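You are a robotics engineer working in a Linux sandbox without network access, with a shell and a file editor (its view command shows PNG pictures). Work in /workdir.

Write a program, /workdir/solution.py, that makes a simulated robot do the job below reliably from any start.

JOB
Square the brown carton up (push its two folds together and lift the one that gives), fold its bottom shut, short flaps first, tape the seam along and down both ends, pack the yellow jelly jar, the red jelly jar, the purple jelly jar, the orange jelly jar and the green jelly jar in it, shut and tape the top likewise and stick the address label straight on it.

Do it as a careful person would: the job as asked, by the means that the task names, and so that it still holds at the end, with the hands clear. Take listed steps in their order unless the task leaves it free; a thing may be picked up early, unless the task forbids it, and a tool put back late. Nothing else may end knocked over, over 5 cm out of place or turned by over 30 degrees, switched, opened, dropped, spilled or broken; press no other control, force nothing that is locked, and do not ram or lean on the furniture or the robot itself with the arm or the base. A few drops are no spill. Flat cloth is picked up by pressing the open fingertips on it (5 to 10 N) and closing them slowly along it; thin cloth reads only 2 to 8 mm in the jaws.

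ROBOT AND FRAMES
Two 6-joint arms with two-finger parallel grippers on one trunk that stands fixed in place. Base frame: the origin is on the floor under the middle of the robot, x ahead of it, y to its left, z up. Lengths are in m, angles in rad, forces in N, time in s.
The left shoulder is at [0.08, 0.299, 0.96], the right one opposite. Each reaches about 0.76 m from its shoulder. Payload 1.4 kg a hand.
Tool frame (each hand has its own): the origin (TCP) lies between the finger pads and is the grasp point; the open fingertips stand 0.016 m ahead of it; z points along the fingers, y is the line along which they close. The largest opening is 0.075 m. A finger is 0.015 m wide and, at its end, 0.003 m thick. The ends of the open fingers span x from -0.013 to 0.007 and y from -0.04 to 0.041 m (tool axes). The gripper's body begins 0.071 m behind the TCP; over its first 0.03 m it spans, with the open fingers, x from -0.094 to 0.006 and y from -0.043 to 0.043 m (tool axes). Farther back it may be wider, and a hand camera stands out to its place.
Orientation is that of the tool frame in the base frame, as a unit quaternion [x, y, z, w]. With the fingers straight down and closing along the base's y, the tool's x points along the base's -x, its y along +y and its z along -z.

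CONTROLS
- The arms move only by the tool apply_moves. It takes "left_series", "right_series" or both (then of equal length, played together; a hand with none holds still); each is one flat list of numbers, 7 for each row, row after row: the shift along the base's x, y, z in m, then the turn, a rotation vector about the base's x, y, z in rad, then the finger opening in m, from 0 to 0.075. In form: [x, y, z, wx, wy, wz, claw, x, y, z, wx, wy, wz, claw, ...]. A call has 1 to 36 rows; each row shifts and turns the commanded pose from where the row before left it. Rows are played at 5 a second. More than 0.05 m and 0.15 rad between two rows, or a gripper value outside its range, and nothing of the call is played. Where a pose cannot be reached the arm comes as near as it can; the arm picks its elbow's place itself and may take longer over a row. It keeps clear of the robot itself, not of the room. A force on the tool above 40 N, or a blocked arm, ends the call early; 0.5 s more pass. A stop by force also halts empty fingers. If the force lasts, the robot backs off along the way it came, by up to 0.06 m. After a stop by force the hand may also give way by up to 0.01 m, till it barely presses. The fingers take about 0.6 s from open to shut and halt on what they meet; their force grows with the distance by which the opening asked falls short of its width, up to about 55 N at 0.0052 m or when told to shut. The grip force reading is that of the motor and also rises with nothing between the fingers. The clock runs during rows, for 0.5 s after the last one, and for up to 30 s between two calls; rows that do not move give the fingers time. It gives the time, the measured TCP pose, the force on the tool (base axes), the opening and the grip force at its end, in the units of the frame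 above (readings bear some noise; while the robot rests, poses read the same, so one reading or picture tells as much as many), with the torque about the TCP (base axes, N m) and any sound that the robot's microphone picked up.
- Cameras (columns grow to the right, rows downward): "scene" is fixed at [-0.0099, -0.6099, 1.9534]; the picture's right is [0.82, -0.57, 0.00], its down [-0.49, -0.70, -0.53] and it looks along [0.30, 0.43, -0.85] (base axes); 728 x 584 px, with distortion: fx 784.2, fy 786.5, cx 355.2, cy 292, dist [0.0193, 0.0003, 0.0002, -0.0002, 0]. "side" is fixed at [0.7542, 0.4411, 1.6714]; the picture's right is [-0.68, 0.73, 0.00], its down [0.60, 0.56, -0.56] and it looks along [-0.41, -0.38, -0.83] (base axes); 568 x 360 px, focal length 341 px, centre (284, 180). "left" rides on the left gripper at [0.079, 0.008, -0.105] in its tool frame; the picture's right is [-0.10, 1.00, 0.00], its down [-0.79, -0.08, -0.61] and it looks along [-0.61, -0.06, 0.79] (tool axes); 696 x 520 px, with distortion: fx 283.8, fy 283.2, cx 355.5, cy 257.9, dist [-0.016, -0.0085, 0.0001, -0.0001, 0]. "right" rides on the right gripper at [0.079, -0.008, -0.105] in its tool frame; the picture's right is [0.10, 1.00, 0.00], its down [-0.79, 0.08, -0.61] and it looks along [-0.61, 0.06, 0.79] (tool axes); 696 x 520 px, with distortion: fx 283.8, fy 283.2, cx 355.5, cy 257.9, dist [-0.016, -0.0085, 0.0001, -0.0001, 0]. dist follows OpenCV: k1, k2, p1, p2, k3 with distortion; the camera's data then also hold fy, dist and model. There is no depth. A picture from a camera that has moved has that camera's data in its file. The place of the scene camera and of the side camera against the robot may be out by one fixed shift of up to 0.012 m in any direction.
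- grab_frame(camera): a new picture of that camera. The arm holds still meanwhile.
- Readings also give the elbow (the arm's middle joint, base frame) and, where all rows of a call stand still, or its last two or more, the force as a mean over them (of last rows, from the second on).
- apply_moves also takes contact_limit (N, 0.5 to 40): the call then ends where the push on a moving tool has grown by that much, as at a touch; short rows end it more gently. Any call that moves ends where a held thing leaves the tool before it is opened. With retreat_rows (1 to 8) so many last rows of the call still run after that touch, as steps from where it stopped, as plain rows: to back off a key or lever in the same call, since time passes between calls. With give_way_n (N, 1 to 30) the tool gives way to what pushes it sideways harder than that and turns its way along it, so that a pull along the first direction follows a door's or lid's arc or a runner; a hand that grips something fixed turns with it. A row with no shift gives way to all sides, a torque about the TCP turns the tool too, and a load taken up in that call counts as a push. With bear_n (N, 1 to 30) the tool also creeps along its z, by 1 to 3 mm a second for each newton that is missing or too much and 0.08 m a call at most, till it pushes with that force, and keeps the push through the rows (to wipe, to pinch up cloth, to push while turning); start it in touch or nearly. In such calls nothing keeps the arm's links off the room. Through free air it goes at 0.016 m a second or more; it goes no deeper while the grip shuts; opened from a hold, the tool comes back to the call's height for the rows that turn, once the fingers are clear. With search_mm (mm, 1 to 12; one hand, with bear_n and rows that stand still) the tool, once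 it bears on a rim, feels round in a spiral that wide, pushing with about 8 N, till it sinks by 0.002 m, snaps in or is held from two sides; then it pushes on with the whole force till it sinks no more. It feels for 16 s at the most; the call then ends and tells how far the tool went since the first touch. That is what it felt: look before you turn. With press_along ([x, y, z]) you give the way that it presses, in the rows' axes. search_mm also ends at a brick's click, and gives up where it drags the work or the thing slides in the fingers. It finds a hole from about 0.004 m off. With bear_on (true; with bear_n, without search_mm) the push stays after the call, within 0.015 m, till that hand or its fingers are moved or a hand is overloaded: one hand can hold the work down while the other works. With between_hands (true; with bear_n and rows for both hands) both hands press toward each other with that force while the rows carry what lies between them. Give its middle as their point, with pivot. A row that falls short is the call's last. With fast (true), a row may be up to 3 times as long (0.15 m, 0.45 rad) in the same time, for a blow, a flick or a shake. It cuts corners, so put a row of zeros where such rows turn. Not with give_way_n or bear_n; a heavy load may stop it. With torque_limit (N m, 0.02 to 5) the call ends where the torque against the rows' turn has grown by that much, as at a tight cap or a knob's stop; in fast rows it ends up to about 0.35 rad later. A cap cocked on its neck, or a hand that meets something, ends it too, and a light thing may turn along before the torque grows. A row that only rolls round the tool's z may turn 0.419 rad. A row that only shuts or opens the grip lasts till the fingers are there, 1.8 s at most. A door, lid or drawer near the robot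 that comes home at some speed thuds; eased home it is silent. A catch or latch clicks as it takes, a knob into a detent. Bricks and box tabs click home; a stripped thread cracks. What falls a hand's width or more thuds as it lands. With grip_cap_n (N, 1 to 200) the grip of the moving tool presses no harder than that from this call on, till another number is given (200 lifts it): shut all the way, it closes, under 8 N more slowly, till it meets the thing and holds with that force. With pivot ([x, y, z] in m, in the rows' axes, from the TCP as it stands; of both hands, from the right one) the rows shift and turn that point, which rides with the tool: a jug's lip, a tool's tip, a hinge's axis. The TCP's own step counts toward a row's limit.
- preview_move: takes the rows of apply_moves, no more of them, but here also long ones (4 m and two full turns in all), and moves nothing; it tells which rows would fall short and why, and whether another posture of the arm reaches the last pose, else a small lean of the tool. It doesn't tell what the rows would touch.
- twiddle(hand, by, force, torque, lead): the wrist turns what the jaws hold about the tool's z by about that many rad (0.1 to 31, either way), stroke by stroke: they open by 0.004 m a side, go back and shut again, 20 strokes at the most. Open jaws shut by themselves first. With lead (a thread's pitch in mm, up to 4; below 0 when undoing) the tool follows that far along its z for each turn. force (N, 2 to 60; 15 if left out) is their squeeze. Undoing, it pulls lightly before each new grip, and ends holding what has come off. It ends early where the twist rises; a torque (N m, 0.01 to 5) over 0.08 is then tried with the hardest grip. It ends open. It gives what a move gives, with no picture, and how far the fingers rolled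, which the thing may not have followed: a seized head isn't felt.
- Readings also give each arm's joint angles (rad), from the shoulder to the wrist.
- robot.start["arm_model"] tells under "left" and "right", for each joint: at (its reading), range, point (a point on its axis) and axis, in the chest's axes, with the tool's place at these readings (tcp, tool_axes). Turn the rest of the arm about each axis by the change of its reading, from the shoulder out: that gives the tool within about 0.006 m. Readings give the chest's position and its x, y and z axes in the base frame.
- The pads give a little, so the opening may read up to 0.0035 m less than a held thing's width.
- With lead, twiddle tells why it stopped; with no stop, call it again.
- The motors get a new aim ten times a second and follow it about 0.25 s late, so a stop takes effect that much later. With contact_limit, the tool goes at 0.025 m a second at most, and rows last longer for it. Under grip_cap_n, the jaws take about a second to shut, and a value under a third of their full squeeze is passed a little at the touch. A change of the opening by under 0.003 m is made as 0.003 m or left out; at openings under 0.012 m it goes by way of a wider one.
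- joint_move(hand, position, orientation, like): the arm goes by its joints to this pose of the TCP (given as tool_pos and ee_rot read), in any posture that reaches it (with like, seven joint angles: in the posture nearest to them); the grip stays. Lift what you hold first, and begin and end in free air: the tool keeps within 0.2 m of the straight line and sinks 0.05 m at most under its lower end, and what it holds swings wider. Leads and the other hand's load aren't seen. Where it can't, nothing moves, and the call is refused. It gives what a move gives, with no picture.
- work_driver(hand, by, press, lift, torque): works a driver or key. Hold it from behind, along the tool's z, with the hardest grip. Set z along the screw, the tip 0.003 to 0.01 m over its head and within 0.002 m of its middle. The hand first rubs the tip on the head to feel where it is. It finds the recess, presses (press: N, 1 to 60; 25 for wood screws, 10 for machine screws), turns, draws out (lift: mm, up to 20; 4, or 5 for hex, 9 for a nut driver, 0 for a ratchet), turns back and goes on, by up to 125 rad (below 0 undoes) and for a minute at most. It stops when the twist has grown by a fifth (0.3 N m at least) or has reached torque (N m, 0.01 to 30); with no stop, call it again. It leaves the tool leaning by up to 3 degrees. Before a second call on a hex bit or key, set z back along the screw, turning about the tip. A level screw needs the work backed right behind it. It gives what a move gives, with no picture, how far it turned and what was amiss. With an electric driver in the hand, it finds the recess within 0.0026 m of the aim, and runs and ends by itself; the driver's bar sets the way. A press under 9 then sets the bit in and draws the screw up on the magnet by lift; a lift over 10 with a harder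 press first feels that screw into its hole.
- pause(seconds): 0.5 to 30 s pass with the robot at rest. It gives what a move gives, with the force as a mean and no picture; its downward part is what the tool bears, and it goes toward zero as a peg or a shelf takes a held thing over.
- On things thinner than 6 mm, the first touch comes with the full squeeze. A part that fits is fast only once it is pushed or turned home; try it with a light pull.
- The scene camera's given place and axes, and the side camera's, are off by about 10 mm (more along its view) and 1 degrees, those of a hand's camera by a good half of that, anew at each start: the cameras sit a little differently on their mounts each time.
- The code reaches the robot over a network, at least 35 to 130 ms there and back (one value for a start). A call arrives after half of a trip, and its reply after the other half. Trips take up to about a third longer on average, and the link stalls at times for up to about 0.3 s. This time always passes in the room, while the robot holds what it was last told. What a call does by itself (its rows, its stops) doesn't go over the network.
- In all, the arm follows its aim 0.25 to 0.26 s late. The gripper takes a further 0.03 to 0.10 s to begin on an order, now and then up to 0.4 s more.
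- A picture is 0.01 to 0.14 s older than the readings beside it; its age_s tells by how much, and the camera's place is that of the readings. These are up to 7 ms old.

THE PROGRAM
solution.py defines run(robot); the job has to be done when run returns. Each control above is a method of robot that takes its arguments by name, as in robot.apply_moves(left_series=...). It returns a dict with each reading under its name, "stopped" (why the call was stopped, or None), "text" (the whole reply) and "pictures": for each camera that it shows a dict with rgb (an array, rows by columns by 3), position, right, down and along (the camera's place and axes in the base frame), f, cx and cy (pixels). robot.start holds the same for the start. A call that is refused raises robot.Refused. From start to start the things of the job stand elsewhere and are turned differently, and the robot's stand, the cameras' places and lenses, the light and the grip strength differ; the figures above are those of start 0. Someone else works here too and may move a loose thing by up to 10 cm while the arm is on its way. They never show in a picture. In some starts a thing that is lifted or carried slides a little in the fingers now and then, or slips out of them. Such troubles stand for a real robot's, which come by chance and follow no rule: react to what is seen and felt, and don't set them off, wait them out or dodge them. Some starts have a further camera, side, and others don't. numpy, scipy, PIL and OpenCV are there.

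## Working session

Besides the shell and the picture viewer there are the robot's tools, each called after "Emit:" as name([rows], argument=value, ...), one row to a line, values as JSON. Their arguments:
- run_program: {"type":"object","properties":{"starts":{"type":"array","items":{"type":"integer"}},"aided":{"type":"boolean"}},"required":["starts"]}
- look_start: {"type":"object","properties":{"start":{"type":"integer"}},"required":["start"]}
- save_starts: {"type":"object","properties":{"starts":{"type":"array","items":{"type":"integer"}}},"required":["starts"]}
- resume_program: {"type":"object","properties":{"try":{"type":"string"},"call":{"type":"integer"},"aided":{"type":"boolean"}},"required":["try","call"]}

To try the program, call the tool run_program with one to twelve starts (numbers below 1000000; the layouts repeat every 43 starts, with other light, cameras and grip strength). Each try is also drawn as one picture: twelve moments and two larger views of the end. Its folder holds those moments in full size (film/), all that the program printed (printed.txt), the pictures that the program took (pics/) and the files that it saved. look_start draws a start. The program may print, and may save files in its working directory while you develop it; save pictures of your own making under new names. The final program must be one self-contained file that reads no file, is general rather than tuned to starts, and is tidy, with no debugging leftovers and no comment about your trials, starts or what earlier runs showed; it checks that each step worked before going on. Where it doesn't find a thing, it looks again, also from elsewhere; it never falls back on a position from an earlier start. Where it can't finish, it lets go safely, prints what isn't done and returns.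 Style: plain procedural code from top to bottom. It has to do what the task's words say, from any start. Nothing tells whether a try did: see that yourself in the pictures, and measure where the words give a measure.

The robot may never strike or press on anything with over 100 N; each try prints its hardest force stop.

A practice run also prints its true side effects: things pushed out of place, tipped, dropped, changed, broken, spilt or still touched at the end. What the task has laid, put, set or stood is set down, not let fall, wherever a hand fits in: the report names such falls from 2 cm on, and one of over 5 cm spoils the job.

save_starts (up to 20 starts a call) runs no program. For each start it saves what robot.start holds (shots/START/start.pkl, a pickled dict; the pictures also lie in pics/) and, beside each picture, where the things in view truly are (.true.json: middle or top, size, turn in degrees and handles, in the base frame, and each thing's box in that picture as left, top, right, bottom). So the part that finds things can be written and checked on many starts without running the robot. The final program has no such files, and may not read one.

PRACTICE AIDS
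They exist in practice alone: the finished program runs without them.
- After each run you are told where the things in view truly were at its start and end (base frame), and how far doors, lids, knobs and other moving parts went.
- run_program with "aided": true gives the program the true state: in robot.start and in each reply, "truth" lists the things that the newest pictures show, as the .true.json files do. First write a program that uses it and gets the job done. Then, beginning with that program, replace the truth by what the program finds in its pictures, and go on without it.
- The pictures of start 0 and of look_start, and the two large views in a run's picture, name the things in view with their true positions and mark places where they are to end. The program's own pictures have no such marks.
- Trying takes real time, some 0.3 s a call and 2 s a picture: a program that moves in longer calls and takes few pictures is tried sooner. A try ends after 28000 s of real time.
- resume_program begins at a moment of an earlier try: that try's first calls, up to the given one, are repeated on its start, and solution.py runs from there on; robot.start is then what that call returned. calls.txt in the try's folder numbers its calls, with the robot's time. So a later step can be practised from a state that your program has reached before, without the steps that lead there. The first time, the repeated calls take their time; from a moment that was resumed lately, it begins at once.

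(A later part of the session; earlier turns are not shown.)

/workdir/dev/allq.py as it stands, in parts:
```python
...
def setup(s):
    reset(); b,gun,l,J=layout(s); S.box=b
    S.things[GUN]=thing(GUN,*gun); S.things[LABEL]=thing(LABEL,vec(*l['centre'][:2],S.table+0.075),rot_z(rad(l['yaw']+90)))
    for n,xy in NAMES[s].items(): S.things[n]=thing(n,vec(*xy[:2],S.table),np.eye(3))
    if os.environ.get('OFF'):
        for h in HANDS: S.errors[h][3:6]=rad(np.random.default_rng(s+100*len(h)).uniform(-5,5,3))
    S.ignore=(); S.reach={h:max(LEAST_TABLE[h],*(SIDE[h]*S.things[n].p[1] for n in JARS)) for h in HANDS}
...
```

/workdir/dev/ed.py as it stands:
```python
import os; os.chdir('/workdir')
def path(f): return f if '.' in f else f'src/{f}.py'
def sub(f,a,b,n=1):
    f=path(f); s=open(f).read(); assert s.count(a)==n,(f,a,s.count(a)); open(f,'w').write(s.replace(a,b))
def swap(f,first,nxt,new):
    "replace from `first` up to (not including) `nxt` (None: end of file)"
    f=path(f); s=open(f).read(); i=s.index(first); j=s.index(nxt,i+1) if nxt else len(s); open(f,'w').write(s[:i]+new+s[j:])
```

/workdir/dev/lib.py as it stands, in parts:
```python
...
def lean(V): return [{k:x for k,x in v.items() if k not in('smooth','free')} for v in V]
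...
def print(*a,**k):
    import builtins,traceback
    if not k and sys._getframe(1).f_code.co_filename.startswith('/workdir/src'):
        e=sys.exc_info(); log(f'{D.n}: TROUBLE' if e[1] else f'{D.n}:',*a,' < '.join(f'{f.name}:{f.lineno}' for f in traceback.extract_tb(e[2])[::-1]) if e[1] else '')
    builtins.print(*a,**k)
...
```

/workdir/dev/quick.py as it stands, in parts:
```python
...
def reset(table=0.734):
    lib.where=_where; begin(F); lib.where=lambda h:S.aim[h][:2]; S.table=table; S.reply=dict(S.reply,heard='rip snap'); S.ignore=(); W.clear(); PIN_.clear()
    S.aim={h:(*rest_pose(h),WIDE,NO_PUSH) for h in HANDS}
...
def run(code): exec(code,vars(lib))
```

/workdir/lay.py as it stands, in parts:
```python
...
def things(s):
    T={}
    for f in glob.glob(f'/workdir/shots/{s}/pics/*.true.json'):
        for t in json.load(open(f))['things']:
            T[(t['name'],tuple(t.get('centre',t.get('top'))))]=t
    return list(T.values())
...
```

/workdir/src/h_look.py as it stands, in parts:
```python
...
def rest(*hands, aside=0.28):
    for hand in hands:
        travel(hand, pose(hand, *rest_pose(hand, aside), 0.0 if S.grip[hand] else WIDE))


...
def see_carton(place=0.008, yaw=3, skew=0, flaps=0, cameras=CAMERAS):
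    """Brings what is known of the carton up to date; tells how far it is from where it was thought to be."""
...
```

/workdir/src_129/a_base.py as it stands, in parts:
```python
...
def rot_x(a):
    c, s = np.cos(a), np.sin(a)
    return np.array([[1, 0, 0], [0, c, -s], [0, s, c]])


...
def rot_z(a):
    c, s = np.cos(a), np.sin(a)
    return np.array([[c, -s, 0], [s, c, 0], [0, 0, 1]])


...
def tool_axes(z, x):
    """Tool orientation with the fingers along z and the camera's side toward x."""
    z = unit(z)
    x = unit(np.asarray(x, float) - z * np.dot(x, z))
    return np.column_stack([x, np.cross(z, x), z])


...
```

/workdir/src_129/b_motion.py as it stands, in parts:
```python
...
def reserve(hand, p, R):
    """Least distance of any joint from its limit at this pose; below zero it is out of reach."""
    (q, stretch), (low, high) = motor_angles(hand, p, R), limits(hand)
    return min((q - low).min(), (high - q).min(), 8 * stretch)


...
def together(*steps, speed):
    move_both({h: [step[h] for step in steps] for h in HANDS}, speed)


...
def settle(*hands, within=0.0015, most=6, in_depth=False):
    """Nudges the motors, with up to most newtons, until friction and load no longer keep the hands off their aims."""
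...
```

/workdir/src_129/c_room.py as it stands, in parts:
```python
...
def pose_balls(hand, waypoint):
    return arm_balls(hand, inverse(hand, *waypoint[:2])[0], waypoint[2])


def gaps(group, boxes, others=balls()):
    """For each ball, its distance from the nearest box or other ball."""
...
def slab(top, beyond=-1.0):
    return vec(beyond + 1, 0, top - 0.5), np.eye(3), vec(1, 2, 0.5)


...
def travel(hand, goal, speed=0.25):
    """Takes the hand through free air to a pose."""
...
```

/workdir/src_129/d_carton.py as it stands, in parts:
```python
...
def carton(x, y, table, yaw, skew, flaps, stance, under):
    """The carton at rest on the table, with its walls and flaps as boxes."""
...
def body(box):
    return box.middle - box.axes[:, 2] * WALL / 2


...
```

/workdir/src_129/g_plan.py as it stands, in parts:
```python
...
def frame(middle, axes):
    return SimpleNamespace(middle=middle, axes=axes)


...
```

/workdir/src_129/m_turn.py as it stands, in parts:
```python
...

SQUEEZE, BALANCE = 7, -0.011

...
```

```bash
cd /workdir; sed -n '/^def push_carton/,/^def tape_left_half/p' src/l_tape.py; cat dev/allq.py | head -30; cat dev/quick.py | head -60
```

```text
def push_carton(hand, place, inward, R, claw, middle, yaw):
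    """The fingertips push the shut carton at a place on a wall, and keep to it on the way to the new pose."""
    def pusher(share, off, up=0.0, press=0):
        base = frame(*blend(start, (middle, rot_z(rad(yaw))), share))
        return on(base, place - (0.004 + off) * inward + up * EZ, R, claw, press * inward)

    start = S.box.middle, S.box.axes
    travel(hand, pusher(0, 0.02, 0.04))
    move(hand, pusher(0, 0.012), pusher(0, 0), *[pusher(share, 0, 0, 2) for share in np.linspace(0.15, 1, 6)], speed=0.04)
    move(hand, pusher(1, 0.015), pusher(1, 0.02, 0.08), speed=0.08)
    expect(x=middle[0], y=middle[1], yaw=yaw)
    rest(hand)
    see_carton(0.012, 6)


def push_back(hand, place, inward, R, slack):
    """Pushes the carton straight toward the working place if it lies more than slack short of it."""
    way = S.box.axes @ inward
    short = (WORKING_PLACES[0][:2] - S.box.middle[:2]) @ way[:2]
    if short > slack and S.box.stance == STANDING and S.box.yaw > -135:
        note("back", hand, short)
        push_carton(hand, place, inward, R, 0.06, S.box.middle + (short - 0.01) * way, S.box.yaw)


def push_away():
    push_back(LEFT, vec(0, -HALF_WIDTH - CARD, -0.055), EY, pointing(90, 40), 0.025)


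def push_to_the_left():
    push_back(RIGHT, vec(HALF_LENGTH + CARD, 0, -0.04), -EX, STEADYING, 0.04)


def make_room():
    """Pushes the carton to the right if the feeder leaves the gun no room at its left end."""
    for _ in range(2):
        if room_for(placed(GUN_NOSE, *gun_on_seam(LEFT, 0.15, -LEG))) < 0.01 and S.box.middle[1] > -0.05:
            note("room")
            rest(RIGHT)
            push_carton(LEFT, vec(-HALF_LENGTH - CARD, -0.055, -0.018), EX, ACROSS_FLAT, 0.0, S.box.middle + (0.005, -0.055, 0), S.box.yaw)


def tape_right_half():
    """The left hand holds the flaps down meanwhile."""
    take_gun()
    for _ in range(3):
        hover(RIGHT)
        see_carton(0.003, 1)
        see_gun(RIGHT)
        if lay_strip(RIGHT, 0.012):
            return
    raise Trouble("the tape was not laid in one piece")


def tape_left_half():
"allq.py [layouts] : the whole job on the teleporting stand-in, for each layout"
from quick import *
from layouts import layout
lib.truth=lambda *a:[]
NAMES=pickle.load(open('/workdir/cache/jarnames.pk','rb'))
def setup(s):
    reset(); b,gun,l,J=layout(s); S.box=b
    S.things[GUN]=thing(GUN,*gun); S.things[LABEL]=thing(LABEL,vec(*l['centre'][:2],S.table+0.075),rot_z(rad(l['yaw']+90)))
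    for n,xy in NAMES[s].items(): S.things[n]=thing(n,vec(*xy[:2],S.table),np.eye(3))
    if os.environ.get('OFF'):
        for h in HANDS: S.errors[h][3:6]=rad(np.random.default_rng(s+100*len(h)).uniform(-5,5,3))
    S.ignore=(); S.reach={h:max(LEAST_TABLE[h],*(SIDE[h]*S.things[n].p[1] for n in JARS)) for h in HANDS}
said=[]
lib.note=lambda *a:said.append(' '.join(str(np.round(x,2)) if not isinstance(x,str) else x for x in a)) if a[0] in('park','room','draw') or a[0]=='place' and a[1]<0.42 or a[0]=='slide' and (any(a[1]) or a[2]<0.5) else 0
if __name__=='__main__':
    body=os.environ.get('BODY') or 'for _t,_f,*_a in STEPS[1:]: _f(*_a)'
    for s in [int(a) for a in sys.argv[1:]] or range(43):
        said.clear(); t=time.time()
        try: setup(s); run(body); e=''
        except Exception as x:
            import traceback; e='FAIL '+repr(x)+traceback.extract_tb(x.__traceback__)[-1].name
        out=[x for x in report().replace('] ',']|').split('|') if x and not re.fullmatch(r'(take_gun|take_jar|put_gun_back|take_label|pack_jar|park_jar)\..\[(T-?\d+ ?)?(B-?\d+)?\]',x)] if (re:=__import__('re')) else 0
        print(s,'; '.join(said),e,' '.join(out),f'{time.time()-t:.0f}s',flush=True)
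"teleporting stand-in: checks only the waypoints. quick(body) -> {function.hand: [reserve, robot gap, table gap, things gap]}"
import sys,os; os.makedirs('/tmp/dry/my',exist_ok=True); os.chdir('/tmp/dry')
sys.path.insert(0,'/workdir/dev'); import lib; from lib import *
class F: start=pickle.load(open('/workdir/shots/17/start.pkl','rb'))
W={}
def record(h,w,r):
    f=sys._getframe(2)
    while f.f_code.co_name in('move','move_both','push_with','shift','<listcomp>','together','ease','close','roll','fold','unfold','set_down','let_go_of_flap','pinch_flap','travel'): f=f.f_back
    g=pose_balls(h,w); m=W.setdefault(f.f_code.co_name[:14]+'.'+h[0],[9]*5)
    for j,x in enumerate((r if r<-1e-6 else reserve(h,*w[:2]),gaps(g,ROBOT_BOXES).min(),gaps(g,[slab(S.table)]).min(),gaps(g,thing_boxes(*S.ignore)).min(),gaps(g,[],other_arm(h)).min())): m[j]=min(m[j],x)
def move_both(paths,speed=0,**k):
    S.heard+='rip'
    for h,p in paths.items():
        for w in p:
            if w is not S.aim[h]: w0=w; w=lib.reachable(h,w); record(h,w,-np.linalg.norm(rotvec(w[1]@w0[1].T)))
            S.aim[h]=w
def travel(h,w,**k): move_both({h:[lib.reachable(h,w) if S.grip[h] and S.grip[h].name in JARS else w]})
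no=lambda *a,**k:None; PIN_=set()
for k,v in dict(move_both=move_both,travel=travel,where=lambda h:S.aim[h][:2],settle=no,see_carton=lambda *a:0,note=no,holds=lambda *a:True,holds_flap=lambda h:h in PIN_,whiteness=lambda v,p,R:float(p[2]>0.83),tape_missing=lambda h:lib.look_from(h,*END_VIEW[h]) and False,see_gun=no,see_thing=lambda *a:True,look=no,
                follow_carton=lambda v,b,*a:(b,0.7+b.skew*1e-3),tsum=no,herr=no,terr=no).items(): setattr(lib,k,v)
_pin=lib.pin_lip; lib.pin_lip=lambda *a:_pin(*a) or True
_where=where; _close,_letgo,_check=lib.close,lib.let_go_of_flap,lib.check_flap
def close(h):
    _close(h)
    if sys._getframe(1).f_code.co_name=='pinch_flap': PIN_.add(h)
lib.close=close; lib.let_go_of_flap=lambda h:(PIN_.discard(h),_letgo(h)); lib.check_flap=lambda h:PIN_.add(h); lib.tip_in=lambda b,h:(S.aim[h][0]+S.aim[h][1]@TIP-b.middle)@b.axes; lib.miss=lambda *a:np.zeros(6); lib.force=lambda h:0*EZ; S.views=[]
def reset(table=0.734):
    lib.where=_where; begin(F); lib.where=lambda h:S.aim[h][:2]; S.table=table; S.reply=dict(S.reply,heard='rip snap'); S.ignore=(); W.clear(); PIN_.clear()
    S.aim={h:(*rest_pose(h),WIDE,NO_PUSH) for h in HANDS}
def report(r=-0.04,R=-0.01,T=-0.002,B=0.0,O=-0.005):
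    return ' '.join(f"{f}[{'r%.2f '%m[0]*int(m[0]<r)}{'R%.0f '%(m[1]*1e3)*int(m[1]<R)}{'T%.0f '%(m[2]*1e3)*int(m[2]<T)}{'B%.0f '%(m[3]*1e3)*int(m[3]<B)}{'O%.0f'%(m[4]*1e3)*int(m[4]<O and f[:5]!='hand_')}]".replace(' ]',']') for f,m in W.items() if m[0]<r or m[1]<R or m[2]<T or m[3]<B or m[4]<O and f[:5]!='hand_')
def run(code): exec(code,vars(lib))
```

```bash
cd /workdir; cat > /tmp/t1.py <<'E'
import sys; sys.path.insert(0,'/workdir/dev')
from quick import *
reset()
def sq(centre, axes, gap, off, lean=(80,76), inn=40):
    w={}
    for hand, ln, spin, claw in ((LEFT, lean[0], 0, 0.036), (RIGHT, lean[1], 270, 0.0)):
        out, along = END[hand] * EX, vec(0, np.sin(rad(ln)), -np.cos(rad(ln)))
        R = tool_axes(along * np.cos(rad(inn)) - out * np.sin(rad(inn)), -out) @ rot_z(rad(spin))
        w[hand] = on(frame(centre, axes), out * (HALF_LENGTH + CARD + 0.003 + gap) -0.007 * EZ - off*EY, R, claw)
    return w
for off in (0,0.03,0.04):
  print('off',off)
  for x,y,yaw in ((0.42,0.025,-118),(0.4,-0.005,-113),(0.41,-0.04,-115),(0.405,0.03,-122),(0.41,0,-89)):
    b=carton(x,y,S.table,yaw,90,[90]*4,STANDING,0); c=body(b)
    print((x,y,yaw),*[h[0]+': '+why(h,[sq(c+dz*EZ,b.axes,g,off)[h] for dz,g in ((0.03,0.04),(0,0.02),(0,0),(0.055,0))]) for h in HANDS])
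  for p,x,y,z,yaw in ((22,0.44,0.02,0.2,-109),(45,0.44,0,0.2,-100),(68,0.43,0,0.19,-92),(90,0.435,0,0.15,-90),(90,0.435,0,0.078,-90)):
    A=rot_z(rad(yaw))@rot_x(-rad(p)); print(p,*[h[0]+': '+why(h,[sq(vec(x,y,S.table+z),A,0,off)[h]]) for h in HANDS])
E
python3 /tmp/t1.py
```

```text
off 0
(0.42, 0.025, -118) l: r0.25j4 | r0.29j4 | r0.33j4 | r0.33j4 r: r0.05j2 | r-0.04j3 | r0.04j3 | r0.23j2
(0.4, -0.005, -113) l: r0.39j4 | r0.27j3 | r0.22j3 | r0.41j3 r: r-0.10j2 R15#24 | r-0.29j3 | r-0.18j3 | r0.07j2
(0.41, -0.04, -115) l: r0.45j4 | r0.31j3 | r0.26j3 | r0.44j3 r: r-0.15j2 R20#24 | r-0.41j3 | r-0.27j3 | r0.02j2
(0.405, 0.03, -122) l: r0.19j4 | r0.23j4 | r0.26j4 | r0.26j4 r: r0.07j2 R-3#24 | r0.07j3 R8#24 | r0.13j3 R19#8 | r0.25j2 R19#8
(0.41, 0, -89) l: r-0.19j3 | r-0.36j3 | r-0.36j3 | r-0.06j3 r: r0.22j2 | r0.03j3 | r0.03j3 | r0.27j2
22 l: r0.56j4 r: r0.49j2
45 l: r0.61j5 r: r0.87j2
68 l: r0.42j5 r: r0.78j3
90 l: r0.38j5 r: r0.32j3
90 l: r0.38j5 r: r0.53j3
off 0.03
(0.42, 0.025, -118) l: r0.21j4 | r0.25j4 | r0.29j4 | r0.29j4 r: r0.04j2 R-5#24 | r0.00j3 R5#24 | r0.07j3 R14#24 | r0.22j2 R14#24
(0.4, -0.005, -113) l: r0.35j4 | r0.21j3 | r0.14j3 | r0.35j3 r: r-0.14j2 R-12#24 | r-0.32j3 R-4#24 | r-0.19j3 R3#24 | r0.04j2 R3#24
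(0.41, -0.04, -115) l: r0.39j3 | r0.23j3 | r0.18j3 | r0.37j3 r: r-0.21j2 R-7#24 | r-0.52j3 R1#24 | r-0.32j3 R10#24 | r-0.02j2 R10#24
(0.405, 0.03, -122) l: r0.16j4 | r0.19j4 | r0.22j4 | r0.22j4 r: r0.09j2 R-28#24 | r0.15j2 R-18#24 | r0.23j3 R-7#24 | r0.27j2 R-7#24
(0.41, 0, -89) l: r-0.34j3 R18#8 | r-0.53j3 R-3#9 | r-0.52j3 R-3#9 | r-0.18j3 r: r0.11j2 | r-0.08j3 | r-0.08j3 | r0.16j2
22 l: r0.54j4 r: r0.47j2
45 l: r0.62j5 r: r0.86j2
68 l: r0.42j5 r: r0.70j3
90 l: r0.38j5 r: r0.21j3
90 l: r0.38j5 r: r0.45j3
off 0.04
(0.42, 0.025, -118) l: r0.20j4 | r0.24j4 | r0.28j4 | r0.28j4 r: r0.04j2 R-13#24 | r0.02j3 R-4#24 | r0.09j3 R5#24 | r0.22j2 R5#24
(0.4, -0.005, -113) l: r0.34j4 | r0.19j3 | r0.12j3 | r0.34j3 r: r-0.15j2 R-21#24 | r-0.32j3 R-14#24 | r-0.18j3 R-6#24 | r0.03j2 R-6#24
(0.41, -0.04, -115) l: r0.38j3 | r0.21j3 | r0.15j3 | r0.35j3 r: r-0.22j2 R-16#24 | r-0.54j3 R-8#24 | r-0.33j3 R0#24 | r-0.03j2 R0#24
(0.405, 0.03, -122) l: r0.14j4 | r0.17j4 | r0.21j4 | r0.21j4 r: r0.10j2 R-37#24 | r0.17j2 R-26#24 | r0.24j2 R-16#24 | r0.28j2 R-16#24
(0.41, 0, -89) l: r-0.40j3 R13#8 | r-0.59j3 R-11#9 | r-0.59j3 R-12#9 | r-0.23j3 r: r0.07j2 | r-0.12j3 | r-0.12j3 | r0.12j2
22 l: r0.54j4 r: r0.46j2
45 l: r0.62j5 r: r0.86j2
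68 l: r0.41j5 r: r0.67j3
90 l: r0.38j5 r: r0.18j3
90 l: r0.38j5 r: r0.42j3
```

```bash
cd /workdir; cat > /tmp/t1.py <<'E'
import sys; sys.path.insert(0,'/workdir/dev')
from quick import *
reset()
def sq(hand,centre, axes, gap, off, ln, spin, inn):
    out, along = END[hand] * EX, vec(0, np.sin(rad(ln)), -np.cos(rad(ln)))
    R = tool_axes(along * np.cos(rad(inn)) - out * np.sin(rad(inn)), -out) @ rot_z(rad(spin))
    return on(frame(centre, axes), out * (HALF_LENGTH + CARD + 0.003 + gap) -0.007 * EZ - off*EY, R, 0.0)
off=0.04
for h in HANDS:
  res=[]
  for ln in range(30,85,5):
    for spin in range(0,360,15):
      for inn in (40,48):
        ws=[];cl=1
        for x,y,yaw in ((0.42,0.025,-118),(0.4,-0.005,-113),(0.41,-0.04,-115),(0.405,0.03,-122),(0.41,0,-92)):
            b=carton(x,y,S.table,yaw,90,[90]*4,STANDING,0); c=body(b)
            w=[sq(h,c+dz*EZ,b.axes,g,off,ln,spin,inn) for dz,g in ((0.03,0.04),(0,0.02),(0,0),(0.055,0))]; ws+=w
        for p,x,y,z,yaw in ((22,0.44,0.02,0.19,-109),(45,0.44,0,0.18,-100),(68,0.43,0,0.16,-92),(90,0.435,0,0.13,-90),(90,0.435,0,0.078,-90),(90,0.435,-0.03,0.078,-90)):
            A=rot_z(rad(yaw))@rot_x(-rad(p)); ws.append(sq(h,vec(x,y,S.table+z),A,0,off,ln,spin,inn))
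        r=min(reserve(h,*w[:2]) for w in ws)
        if r<-0.1: continue
        G=np.array([pose_balls(h,w) for w in ws])
        g=pose_balls(h,w[2]); cl=np.sort(gaps(g,b.boxes))[6]
        res.append((round(r,2),ln,spin,inn,round(gaps(G,ROBOT_BOXES).min()*1000),round(gaps(G,[slab(S.table)]).min()*1000),round(gaps(g[:LINK_BALLS+len(PALM_BALLS)],b.boxes).min()*1000),round(gaps(g[LINK_BALLS+len(PALM_BALLS):],b.boxes).min()*1000)))
  print(h); [print(r) for r in sorted(res,reverse=True)[:22]]
E
python3 /tmp/t1.py
```

```text
left
(np.float64(0.19), 65, 15, 48, 51, 76, 40, 0)
(np.float64(0.18), 70, 90, 48, 63, 42, 24, -1)
(np.float64(0.18), 70, 75, 48, 64, 48, 27, -1)
(np.float64(0.17), 65, 30, 48, 48, 76, 34, 0)
(np.float64(0.16), 70, 105, 48, 60, 42, 22, -1)
(np.float64(0.16), 70, 60, 48, 55, 60, 28, 0)
(np.float64(0.14), 70, 60, 40, 47, 63, 22, -1)
(np.float64(0.14), 65, 45, 48, 49, 75, 30, 0)
(np.float64(0.13), 70, 45, 48, 48, 75, 31, 0)
(np.float64(0.13), 65, 0, 48, 50, 71, 45, 1)
(np.float64(0.12), 70, 75, 40, 56, 52, 22, -1)
(np.float64(0.11), 70, 120, 48, 54, 42, 24, -3)
(np.float64(0.11), 65, 60, 48, 53, 71, 27, 0)
(np.float64(0.11), 65, 15, 40, 47, 87, 32, 0)
(np.float64(0.1), 70, 45, 40, 42, 78, 24, -1)
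(np.float64(0.1), 60, 0, 48, 63, 71, 45, 1)
(np.float64(0.09), 70, 90, 40, 61, 47, 18, -1)
(np.float64(0.09), 65, 30, 40, 43, 86, 27, -1)
(np.float64(0.08), 70, 105, 40, 60, 47, 16, -2)
(np.float64(0.08), 70, 30, 48, 47, 78, 35, 0)
(np.float64(0.08), 65, 75, 48, 62, 59, 26, -1)
(np.float64(0.08), 65, 0, 40, 40, 77, 38, 0)
right
(np.float64(-0.06), 65, 210, 40, -25, 72, 19, -13)
(np.float64(-0.07), 65, 195, 40, -27, 87, 14, -7)
(np.float64(-0.08), 65, 240, 40, -38, 56, 15, -9)
(np.float64(-0.08), 65, 225, 40, -32, 62, 21, -11)
(np.float64(-0.09), 65, 255, 40, -42, 56, 13, -2)
(np.float64(-0.09), 65, 180, 40, -32, 101, 14, -6)
(np.float64(-0.1), 60, 150, 40, -34, 90, 17, -8)
```

```bash
cd /workdir; cat >> /tmp/t1.py <<'E'
print('----')
h=RIGHT; res=[]
for l0 in range(25,75,5):
  for rot in (60,75):
    for spin in range(0,360,30):
      for inn in (32,40,48):
        ws=[]
        for x,y,yaw in ((0.42,0.025,-118),(0.4,-0.005,-113),(0.41,-0.04,-115),(0.405,0.03,-122),(0.41,0,-92)):
            b=carton(x,y,S.table,yaw,90,[90]*4,STANDING,0); c=body(b)
            w=[sq(h,c+dz*EZ,b.axes,g,off,l0,spin,inn) for dz,g in ((0.03,0.04),(0,0.02),(0,0),(0.055,0))]; ws+=w
        for p,x,y,z,yaw in ((22,0.44,0.02,0.19,-109),(45,0.44,0,0.18,-100),(68,0.43,0,0.16,-92),(90,0.435,0,0.13,-90),(90,0.435,0,0.078,-90),(90,0.435,-0.03,0.078,-90)):
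            A=rot_z(rad(yaw))@rot_x(-rad(p)); ws.append(sq(h,vec(x,y,S.table+z),A,0,off,l0+p*(1-rot/90),spin,inn))
        r=min(reserve(h,*w[:2]) for w in ws)
        if r<-0.1: continue
        G=np.array([pose_balls(h,w) for w in ws])
        g=pose_balls(h,w[2])
        res.append((round(float(r),2),l0,rot,spin,inn,round(gaps(G,ROBOT_BOXES).min()*1000),round(gaps(G,[slab(S.table)]).min()*1000),round(gaps(g[:LINK_BALLS+len(PALM_BALLS)],b.boxes).min()*1000),round(gaps(g[LINK_BALLS+len(PALM_BALLS):],b.boxes).min()*1000)))
[print(r) for r in sorted([r for r in res if r[-1]>-4],reverse=True)[:25]]
[print(r) for r in sorted([r for r in res if r[-1]>-4 and r[2]==75],reverse=True)[:8]]
E
sed -i 's/^for h in HANDS:/for h in []:/' /tmp/t1.py; python3 /tmp/t1.py
```

```text
----
(0.14, 45, 60, 270, 32, -26, 108, 4, -2)
(0.11, 50, 60, 270, 32, -37, 97, 6, -2)
(0.09, 45, 60, 300, 32, -5, 107, 9, -2)
(0.09, 40, 60, 270, 40, -23, 107, 11, -1)
(0.08, 45, 60, 270, 40, -34, 100, 12, -1)
(0.08, 40, 60, 240, 48, -30, 88, 17, -3)
(0.07, 55, 60, 270, 32, -37, 85, 9, -2)
(0.07, 40, 60, 300, 40, 3, 92, 18, -1)
(0.06, 40, 60, 300, 32, 8, 102, 11, -2)
(0.06, 40, 60, 270, 48, -33, 98, 20, -1)
(0.06, 35, 60, 300, 48, 7, 78, 27, 0)
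(0.05, 35, 60, 270, 48, -23, 91, 20, -1)
(0.04, 50, 60, 300, 32, -17, 112, 9, -2)
(0.03, 50, 60, 270, 40, -37, 89, 13, -1)
(0.03, 45, 60, 240, 48, -29, 81, 16, -3)
(0.02, 60, 75, 270, 32, -36, 74, 10, -2)
(0.02, 60, 60, 270, 32, -36, 74, 10, -2)
(0.02, 40, 60, 300, 48, -4, 82, 26, 0)
(0.02, 35, 60, 300, 40, 15, 87, 19, -1)
(0.02, 35, 60, 240, 48, -30, 95, 19, -3)
(0.01, 45, 60, 300, 40, -9, 97, 17, -1)
(0.01, 45, 60, 270, 48, -35, 91, 20, -1)
(0.01, 30, 60, 330, 48, 44, 72, 35, 0)
(-0.0, 55, 75, 270, 32, -37, 85, 9, -2)
(-0.0, 40, 60, 270, 32, -14, 113, 3, -2)
(0.02, 60, 75, 270, 32, -36, 74, 10, -2)
(-0.0, 55, 75, 270, 32, -37, 85, 9, -2)
(-0.01, 55, 75, 300, 32, -30, 102, 9, -2)
(-0.02, 55, 75, 270, 40, -37, 78, 16, -1)
(-0.02, 50, 75, 240, 48, -30, 74, 15, -3)
(-0.03, 65, 75, 270, 32, -42, 62, 10, -2)
(-0.03, 50, 75, 300, 40, -22, 87, 17, -1)
(-0.03, 45, 75, 300, 48, -16, 73, 26, 0)
```

```bash
cd /workdir; python3 - <<'E'
import sys; sys.path.insert(0,'dev')
from ed import *
swap('m_turn','SQUEEZE, BALANCE',None,'''SQUEEZE, PIVOT = 7, vec(0, -0.04, -0.005)


def squeezing(centre, yaw, pitch=0.0, gap=0.0, press=0.0):
    """Both hands' fingertips on the end walls of a carton that is placed like this, near the wall that is to come on top."""
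    waypoints = {}
    for hand, lean, aslant, spin, claw in ((LEFT, 65, 48, 0, 0.036), (RIGHT, 40 + pitch / 3, 40, 300, 0.0)):
        out, along = END[hand] * EX, vec(0, np.sin(rad(lean)), -np.cos(rad(lean)))
        R = tool_axes(along * np.cos(rad(aslant)) - out * np.sin(rad(aslant)), -out) @ rot_z(rad(spin))
        base = frame(centre, rot_z(rad(yaw)) @ rot_x(-rad(pitch)))
        waypoints[hand] = on(base, out * (HALF_LENGTH + CARD + 0.003 + gap) + PIVOT, R, claw, -press * out)
    return waypoints


def tip_over():
    """Lifts the carton between both hands and lays it down with its open end toward the robot; its own weight turns it that way too."""
    def tipped(pitch, share, height):
        depth = (WALL / 2 + FLAP) * np.cos(rad(pitch)) + (HALF_WIDTH + CARD) * np.sin(rad(pitch))
        place = vec(*(centre + share * (goal - centre))[:2], S.table + depth + height)
        return squeezing(place, yaw + share * (-90 - yaw), pitch, 0, SQUEEZE)

    for hand, waypoint in squeezing(body(S.box) + 0.03 * EZ, S.box.yaw, 0, 0.04).items():
        travel(hand, waypoint)
    see_carton(0.005, 2)
    centre, yaw = body(S.box), S.box.yaw
    together(squeezing(centre, yaw, 0, 0.02), speed=0.1)
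    settle(*HANDS)
    together(squeezing(centre, yaw), *[squeezing(centre, yaw, 0, 0, SQUEEZE)] * 2, speed=0.04)
    goal = vec(0.435, 0, S.table + HALF_WIDTH + CARD)
    together(tipped(0, 0, 0.008), tipped(15, 0.2, 0.012), tipped(30, 0.5, 0.012), tipped(45, 0.8, 0.012), tipped(60, 1, 0.012),
             tipped(75, 1, 0.012), tipped(90, 1, 0.01), tipped(90, 1, -0.002), speed=0.05)
    together(*[squeezing(goal + up * EZ, -90, 90, gap) for up, gap in ((0, 0), (0, 0.02), (0.05, 0.04))], speed=0.05)
    S.box = carton(goal[0] - WALL / 2, goal[1], S.table, -90, 90, [0] * 4, LYING, 90)
    rest(*HANDS)
    see_carton(0.012, 6)
''')
E
(OFF=1 python3 dev/allq.py 2>&1 | cut -c1-260)
```

```text
0 park yellow left 0 [0.4  0.31 0.73] 1  stand_jar.l[T-3] open_carton.r[O-15] tip_over.l[B-5] take_jar.r[r-0.05 B-15] 1s
1 park purple left 0 [0.44 0.31 0.73] 1; park yellow left 0 [0.47 0.41 0.73] 0.76; slide [  0.     0.04 -30.  ] 1.0; park red left 20 [0.47 0.41 0.73] 0.79  approach.l[r-0.12] take_jar.l[r-0.12 B-15] stand_jar.l[T-3] open_carton.r[O-23] turn_far_flap.r[r-0.05]
2 park purple left 52 [0.47 0.23 0.73] 1  open_carton.r[O-11] approach.r[r-0.05] approach.l[r-0.04] take_jar.l[r-0.06 B-16] stand_jar.l[T-3] take_jar.r[r-0.07 B-15] 1s
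3 park yellow left 0 [0.47 0.31 0.73] 1  take_jar.l[r-0.05 B-15] stand_jar.l[T-3] open_carton.r[O-19] hover.l[B-2] take_jar.r[r-0.07 B-15] 1s
4 slide [  0.02   0.04 -20.  ] 0.88  approach.r[r-0.08] take_jar.l[r-0.06 B-15] take_jar.r[r-0.10 B-15] 2s
5 slide [ 0.02  0.08 10.  ] 1.0  open_carton.r[O-11] turn_far_flap.r[r-0.04] approach.r[r-0.07] approach.l[r-0.06] take_jar.l[r-0.08 B-15] take_jar.r[r-0.08 B-15] 3s
6 park yellow left 0 [0.37 0.33 0.73] 1  take_jar.l[r-0.04 B-15] stand_jar.l[T-3] open_carton.r[O-17] approach.r[r-0.07] take_jar.r[r-0.08 B-15] 1s
7 slide [  0.     0.06 -20.  ] 1.0; park red left 24 [0.47 0.31 0.73] 0.71  open_carton.r[O-10] approach.r[r-0.09] approach.l[r-0.06] take_jar.l[r-0.08 B-15] stand_jar.l[T-3] take_jar.r[r-0.10 B-15] 3s
8 park yellow left 0 [0.44 0.31 0.73] 1  stand_jar.l[T-3] open_carton.r[O-19] turn_far_flap.r[r-0.04] approach.r[r-0.04] hover.l[B-2] take_jar.r[r-0.06 B-15] 1s
9 park yellow left 52 [0.4  0.33 0.73] 1; slide [ 0.   -0.02  0.  ] 1.0; draw; room  approach.l[r-0.06] take_jar.l[r-0.07 B-16] stand_jar.l[T-3] open_carton.r[O-10] tip_over.l[B-10] 1s
10 slide [  0.02   0.   -10.  ] 1.0  open_carton.r[O-12] approach.r[r-0.08] take_jar.r[r-0.09 B-15] 1s
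11 park yellow left 0 [0.47 0.31 0.73] 1; park red left 0 [0.37 0.31 0.73] 1; slide [  0.     0.06 -40.  ] 1.0  approach.l[r-0.10] take_jar.l[r-0.11 B-15] stand_jar.l[T-3] open_carton.r[O-16] stand_up.r[r-0.06] turn_far_flap.r[r-0.05] approach.r[r-0.04] take_j
12 park yellow left 0 [0.4  0.31 0.73] 1; slide [  0.02   0.02 -10.  ] 0.83  stand_jar.l[T-3] open_carton.r[O-20] take_jar.r[r-0.06 B-15] 1s
13 park red left 8 [0.4  0.31 0.73] 1; park green right 20 [ 0.47 -0.54  0.73] 1; room  approach.l[r-0.06] take_jar.l[r-0.08 B-15] stand_jar.l[T-3] open_carton.r[O-19] stand_up.r[r-0.09] approach.r[r-0.06] hover.l[B-1] take_jar.r[r-0.08 B-15] stand_jar.r[T-3] 
14 park yellow left 0 [0.44 0.31 0.73] 1; slide [-0.02  0.02 10.  ] 0.98  take_jar.l[r-0.04 B-15] stand_jar.l[T-3] open_carton.r[O-18] take_jar.r[r-0.04 B-15] 1s
15 park yellow left 0 [0.37 0.31 0.73] 0.75; slide [  0.02   0.06 -10.  ] 1.0; park purple left 28 [0.47 0.47 0.73] 1  approach.l[r-0.05] take_jar.l[r-0.07 B-15] stand_jar.l[T-3] open_carton.r[O-22] approach.r[r-0.04] take_jar.r[r-0.06 B-15] 2s
16 slide [ -0.02   0.02 -20.  ] 0.95  open_carton.r[O-23] approach.r[r-0.09] approach.l[r-0.15] take_jar.l[r-0.09 B-15] take_jar.r[r-0.10 B-15] take_label.l[r-0.08 B-9] 2s
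17 slide [0.02 0.   0.  ] 1.0  open_carton.r[O-19] approach.r[r-0.08] tip_over.l[B-4] take_jar.r[r-0.09 B-15] 1s
18 park red left 0 [0.4  0.31 0.73] 1  approach.l[r-0.12] take_jar.l[r-0.12 B-15] stand_jar.l[T-3] open_carton.r[O-16] take_jar.r[r-0.06 B-15] 1s
19 park red left 0 [0.47 0.41 0.73] 1; park yellow left 0 [0.37 0.41 0.73] 0.81; slide [  0.02   0.   -10.  ] 0.9; draw; room; room  approach.l[r-0.10] take_jar.l[r-0.11 B-15] stand_jar.l[T-3] open_carton.r[O-18] stand_up.r[r-0.08] look_from.l[r-0.09] tip_over
20 park yellow left 40 [0.47 0.31 0.73] 0.75  approach.l[r-0.04] take_jar.l[r-0.06 B-17] stand_jar.l[T-3] open_carton.r[O-19] approach.r[r-0.10] hover.l[B-2] take_jar.r[r-0.10 B-15] 1s
21 park red left 0 [0.47 0.31 0.73] 1; park purple left 0 [0.37 0.31 0.73] 1; park yellow right 44 [ 0.42 -0.38  0.73] 1; slide [  0.     0.04 -20.  ] 1.0; place 0.41 0.02 -117; park orange right 28 [ 0.47 -0.6   0.73] 1; room; room  approach.l[r-0.09] take_ja
22 slide [-0.02  0.02  0.  ] 1.0  open_carton.r[O-22] approach.r[r-0.05] take_jar.l[r-0.05 B-15] take_jar.r[r-0.07 B-15] 1s
23 slide [ 0.04  0.   13.5 ] -0.16; slide [0. 0. 0.] 0.14; room  slide_carton.l[O-8] slide_carton.r[O-17] open_carton.r[r-0.04 O-37] approach.r[r-0.12] take_jar.l[r-0.06 B-15] take_jar.r[r-0.13 B-15] 14s
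24 park yellow left 0 [0.47 0.31 0.73] 1; slide [ 0.02  0.   20.  ] 1.0  take_jar.l[r-0.05 B-15] stand_jar.l[T-3] open_carton.r[O-15] approach.r[r-0.11] take_jar.r[r-0.12 B-15] 1s
25 park yellow left 0 [0.42 0.3  0.73] 1; park purple left 28 [0.47 0.42 0.73] 1  take_jar.l[r-0.06 B-15] stand_jar.l[T-3] open_carton.r[O-15] approach.r[r-0.08] take_jar.r[r-0.09 B-15] 1s
26 park yellow left 0 [0.47 0.31 0.73] 1; slide [0.02 0.02 0.  ] 0.9; park green right 20 [ 0.47 -0.57  0.73] 0.79  approach.l[r-0.05] take_jar.l[r-0.07 B-15] stand_jar.l[T-3] open_carton.r[O-18] approach.r[r-0.06] take_jar.r[r-0.08 B-15] stand_jar.r[T-3] 2s
27 park yellow left 0 [0.37 0.3  0.73] 1; slide [ -0.04   0.   -40.  ] 1.0  approach.l[r-0.06] take_jar.l[r-0.07 B-15] stand_jar.l[T-3] open_carton.r[O-17] take_jar.r[r-0.04 B-15] 4s
28 park purple left 0 [0.37 0.41 0.73] 1; park yellow right 56 [ 0.47 -0.21  0.73] 1; park orange right 28 [ 0.42 -0.31  0.73] 1; room  stand_jar.l[T-3] open_carton.r[O-19] stand_up.r[r-0.09] turn_far_flap.r[r-0.04] approach.r[r-0.11] hover.l[B-1] take_jar.r[r
29 park red left 0 [0.47 0.33 0.73] 1; park yellow left 0 [0.37 0.31 0.73] 1; slide [  0.   0. -10.] 0.84; draw; place 0.4 -0.0 -113; park green right 24 [ 0.47 -0.63  0.73] 0.79; room  approach.l[r-0.07] take_jar.l[r-0.08 B-15] stand_jar.l[T-3] open_carton.r[
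30 park red left 0 [0.4  0.4  0.73] 1  take_jar.l[r-0.05 B-15] stand_jar.l[T-3] open_carton.r[O-12] 1s
31 slide [  0.     0.02 -30.  ] 0.92  open_carton.r[O-15] turn_far_flap.r[r-0.04] take_jar.r[r-0.05 B-15] 2s
32 park yellow left 0 [0.42 0.31 0.73] 1; slide [  0.02   0.02 -10.  ] 1.0  stand_jar.l[T-3] open_carton.r[O-23] approach.r[r-0.05] take_jar.r[r-0.07 B-15] 1s
33 park yellow left 0 [0.4  0.32 0.73] 0.84; park red left 0 [0.47 0.36 0.73] 0.77  approach.l[r-0.07] take_jar.l[r-0.08 B-15] stand_jar.l[T-3] open_carton.r[O-19] approach.r[r-0.06] hover.l[B-2] take_jar.r[r-0.08 B-15] 1s
34 slide [ 0.09  0.08 20.  ] 1.0; park yellow left 24 [0.47 0.21 0.73] 0.91  open_carton.r[O-17] approach.l[r-0.11] take_jar.l[r-0.12 B-15] stand_jar.l[T-3] 6s
35 park purple left 0 [0.4  0.31 0.73] 1; park red left 0 [0.47 0.39 0.73] 1; park yellow right 56 [ 0.37 -0.62  0.73] 0.16; slide [0.06 0.   0.  ] 0.89; park green right 32 [ 0.47 -0.64  0.73] 1  approach.l[r-0.10] take_jar.l[r-0.11 B-15] stand_jar.l[T-3] tak
36 park yellow left 0 [0.42 0.31 0.73] 1; slide [0.02 0.04 0.  ] 0.93; park green right 20 [ 0.47 -0.6   0.73] 1  approach.l[r-0.07] take_jar.l[r-0.09 B-15] stand_jar.l[T-3] open_carton.r[O-11] take_jar.r[r-0.06 B-15] stand_jar.r[T-3] 2s
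37 park purple left 20 [0.47 0.48 0.73] 0.78  open_carton.r[O-18] approach.r[r-0.08] approach.l[r-0.12] take_jar.l[r-0.12 B-15] stand_jar.l[T-3] take_jar.r[r-0.09 B-15] 1s
38   open_carton.r[O-17] approach.l[r-0.04] take_jar.l[r-0.06 B-15] take_jar.r[r-0.04 B-15] 1s
39 park yellow left 0 [0.4  0.31 0.73] 1; slide [-0.04  0.    0.  ] 0.93  approach.l[r-0.08] take_jar.l[r-0.10 B-15] stand_jar.l[T-3] open_carton.r[O-19] approach.r[r-0.12] take_jar.r[r-0.13 B-15] 2s
40 slide [ -0.02   0.   -10.  ] 0.85  open_carton.r[O-11] approach.l[r-0.04] take_jar.l[r-0.06 B-15] take_jar.r[r-0.05 B-15] 1s
41 park purple left 0 [0.4  0.3  0.73] 1; park yellow left 20 [0.47 0.38 0.73] 0.77  approach.l[r-0.10] take_jar.l[r-0.10 B-15] stand_jar.l[T-3] open_carton.r[O-18] approach.r[r-0.08] take_jar.r[r-0.09 B-15] 2s
42 park purple left 0 [0.42 0.31 0.73] 1; slide [ -0.02   0.12 -20.  ] 1.0; park yellow right 52 [ 0.47 -0.44  0.73] 1; park orange right 28 [ 0.47 -0.62  0.73] 0.78; park green right 20 [ 0.47 -0.5   0.73] 1  take_jar.l[r-0.04 B-15] stand_jar.l[T-3] open_cart
```

```bash
cd /workdir; cat > /tmp/t2.py <<'E'
import sys; sys.path.insert(0,'/workdir/dev')
from allq import *
import quick
rec=quick.record; hits=[]
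def record(h,w,r):
    if any(f.function=='tip_over' for f in inspect.stack(0)) and not any(f.function=='rest' for f in inspect.stack(0)):
        g=pose_balls(h,w); hits.append((h,w,r,[(n,int(gaps(g,t.boxes).argmin()),round(gaps(g,t.boxes).min()*1000)) for n,t in S.things.items() if gaps(g,t.boxes).min()<0.004],gaps(g,ROBOT_BOXES).min()))
quick.record=record
for s in range(43):
    hits.clear(); setup(s)
    try: run('for _t,_f,*_a in STEPS[1:4]: _f(*_a)')
    except Exception as e: print(s,'FAIL',e)
    o=[]
    for h in HANDS:
        for k,(hh,w,r,T,R) in enumerate([x for x in hits if x[0]==h]):
            if T or r<-0.03 or R<0: o.append(f'{h[0]}{k}:{T or ""}{"r%.2f"%r if r<-0.03 else ""}{"R%.0f"%(R*1e3) if R<0 else ""}')
    if o: print(s,*o)
E
OFF=1 python3 /tmp/t2.py | cut -c1-330
```

```text
0 l1:[('address label', 17, -5)] l2:[('address label', 17, 4)] l3:[('address label', 17, 4)]
4 r14:r-0.03
9 l1:[('address label', 35, -10)] l2:[('address label', 17, -5)] l3:[('address label', 17, -5)] l4:[('address label', 35, 1)] l11:[('address label', 16, 3)] l13:[('address label', 45, -1)]
17 l1:[('address label', 17, -4)]
19 l1:[('address label', 35, -10)] l2:[('address label', 35, -10)] l3:[('address label', 35, -10)] l4:[('address label', 35, -2)]
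22 r14:r-0.03
23 r14:r-0.03
27 l1:[('address label', 17, 1)]
39 r14:r-0.03
```

```bash
cd /workdir; cat > /tmp/t1.py <<'E'
import sys; sys.path.insert(0,'/workdir/dev')
from quick import *
reset()
def sq(hand,centre, axes, gap, off, ln, spin, inn):
    out, along = END[hand] * EX, vec(0, np.sin(rad(ln)), -np.cos(rad(ln)))
    R = tool_axes(along * np.cos(rad(inn)) - out * np.sin(rad(inn)), -out) @ rot_z(rad(spin))
    return on(frame(centre, axes), out * (HALF_LENGTH + CARD + 0.003 + gap) -0.005 * EZ - off*EY, R, 0.0)
off=0.04
h=LEFT; res=[]
for l0 in range(45,85,5):
  for rot in (75,90):
    for spin in range(0,360,15):
      for inn in (32,40,48):
        ws=[]
        for x,y,yaw in ((0.42,0.025,-118),(0.4,-0.005,-113),(0.41,-0.04,-115),(0.405,0.03,-122),(0.41,0,-92)):
            b=carton(x,y,S.table,yaw,90,[90]*4,STANDING,0); c=body(b)
            w=[sq(h,c+dz*EZ,b.axes,g,off,l0,spin,inn) for dz,g in ((0.03,0.04),(0,0.02),(0,0))]; ws+=w
        for p,x,y,z,yaw in ((30,0.43,0.01,0.16,-104),(45,0.43,0,0.157,-96),(60,0.435,0,0.143,-90),(75,0.435,0,0.12,-90),(90,0.435,0,0.078,-90)):
            A=rot_z(rad(yaw))@rot_x(-rad(p)); ws.append(sq(h,vec(x,y,S.table+z),A,0,off,l0+p*(1-rot/90),spin,inn))
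        r=min(reserve(h,*w[:2]) for w in ws)
        if r<0.08: continue
        G=np.array([pose_balls(h,w) for w in ws])
        g=pose_balls(h,w[2])
        res.append((round(gaps(G,[slab(S.table)]).min()*1000),round(float(r),2),l0,rot,spin,inn,round(gaps(G,ROBOT_BOXES).min()*1000),round(gaps(g[:LINK_BALLS+len(PALM_BALLS)],b.boxes).min()*1000),round(gaps(g[LINK_BALLS+len(PALM_BALLS):],b.boxes).min()*1000)))
[print(r) for r in sorted([r for r in res if r[-1]>-3],reverse=True)[:20]]
E
python3 /tmp/t1.py
```

```text
(106, 0.15, 65, 75, 30, 32, 40, 20, -1)
(104, 0.2, 60, 75, 45, 32, 41, 14, -2)
(104, 0.19, 60, 75, 30, 32, 43, 19, -1)
(104, 0.17, 60, 75, 15, 32, 54, 25, -1)
(102, 0.22, 55, 75, 60, 32, 43, 10, -2)
(102, 0.14, 65, 75, 15, 32, 46, 25, -1)
(101, 0.25, 55, 75, 30, 32, 50, 19, -1)
(101, 0.22, 55, 75, 15, 32, 65, 25, -1)
(100, 0.25, 55, 75, 45, 32, 43, 14, -2)
(98, 0.18, 50, 75, 15, 32, 76, 25, -1)
(98, 0.14, 65, 90, 15, 32, 46, 25, -1)
(97, 0.08, 45, 75, 0, 32, 100, 31, 0)
(96, 0.15, 65, 90, 30, 32, 40, 20, -1)
(96, 0.15, 50, 75, 30, 32, 60, 20, -1)
(96, 0.12, 50, 75, 45, 32, 49, 14, -2)
(95, 0.18, 65, 75, 15, 40, 48, 32, 0)
(94, 0.22, 65, 75, 30, 40, 43, 27, -1)
(94, 0.21, 50, 75, 0, 32, 90, 31, 0)
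(94, 0.19, 55, 75, 75, 32, 45, 8, -2)
(94, 0.15, 65, 75, 45, 32, 40, 16, -2)
```

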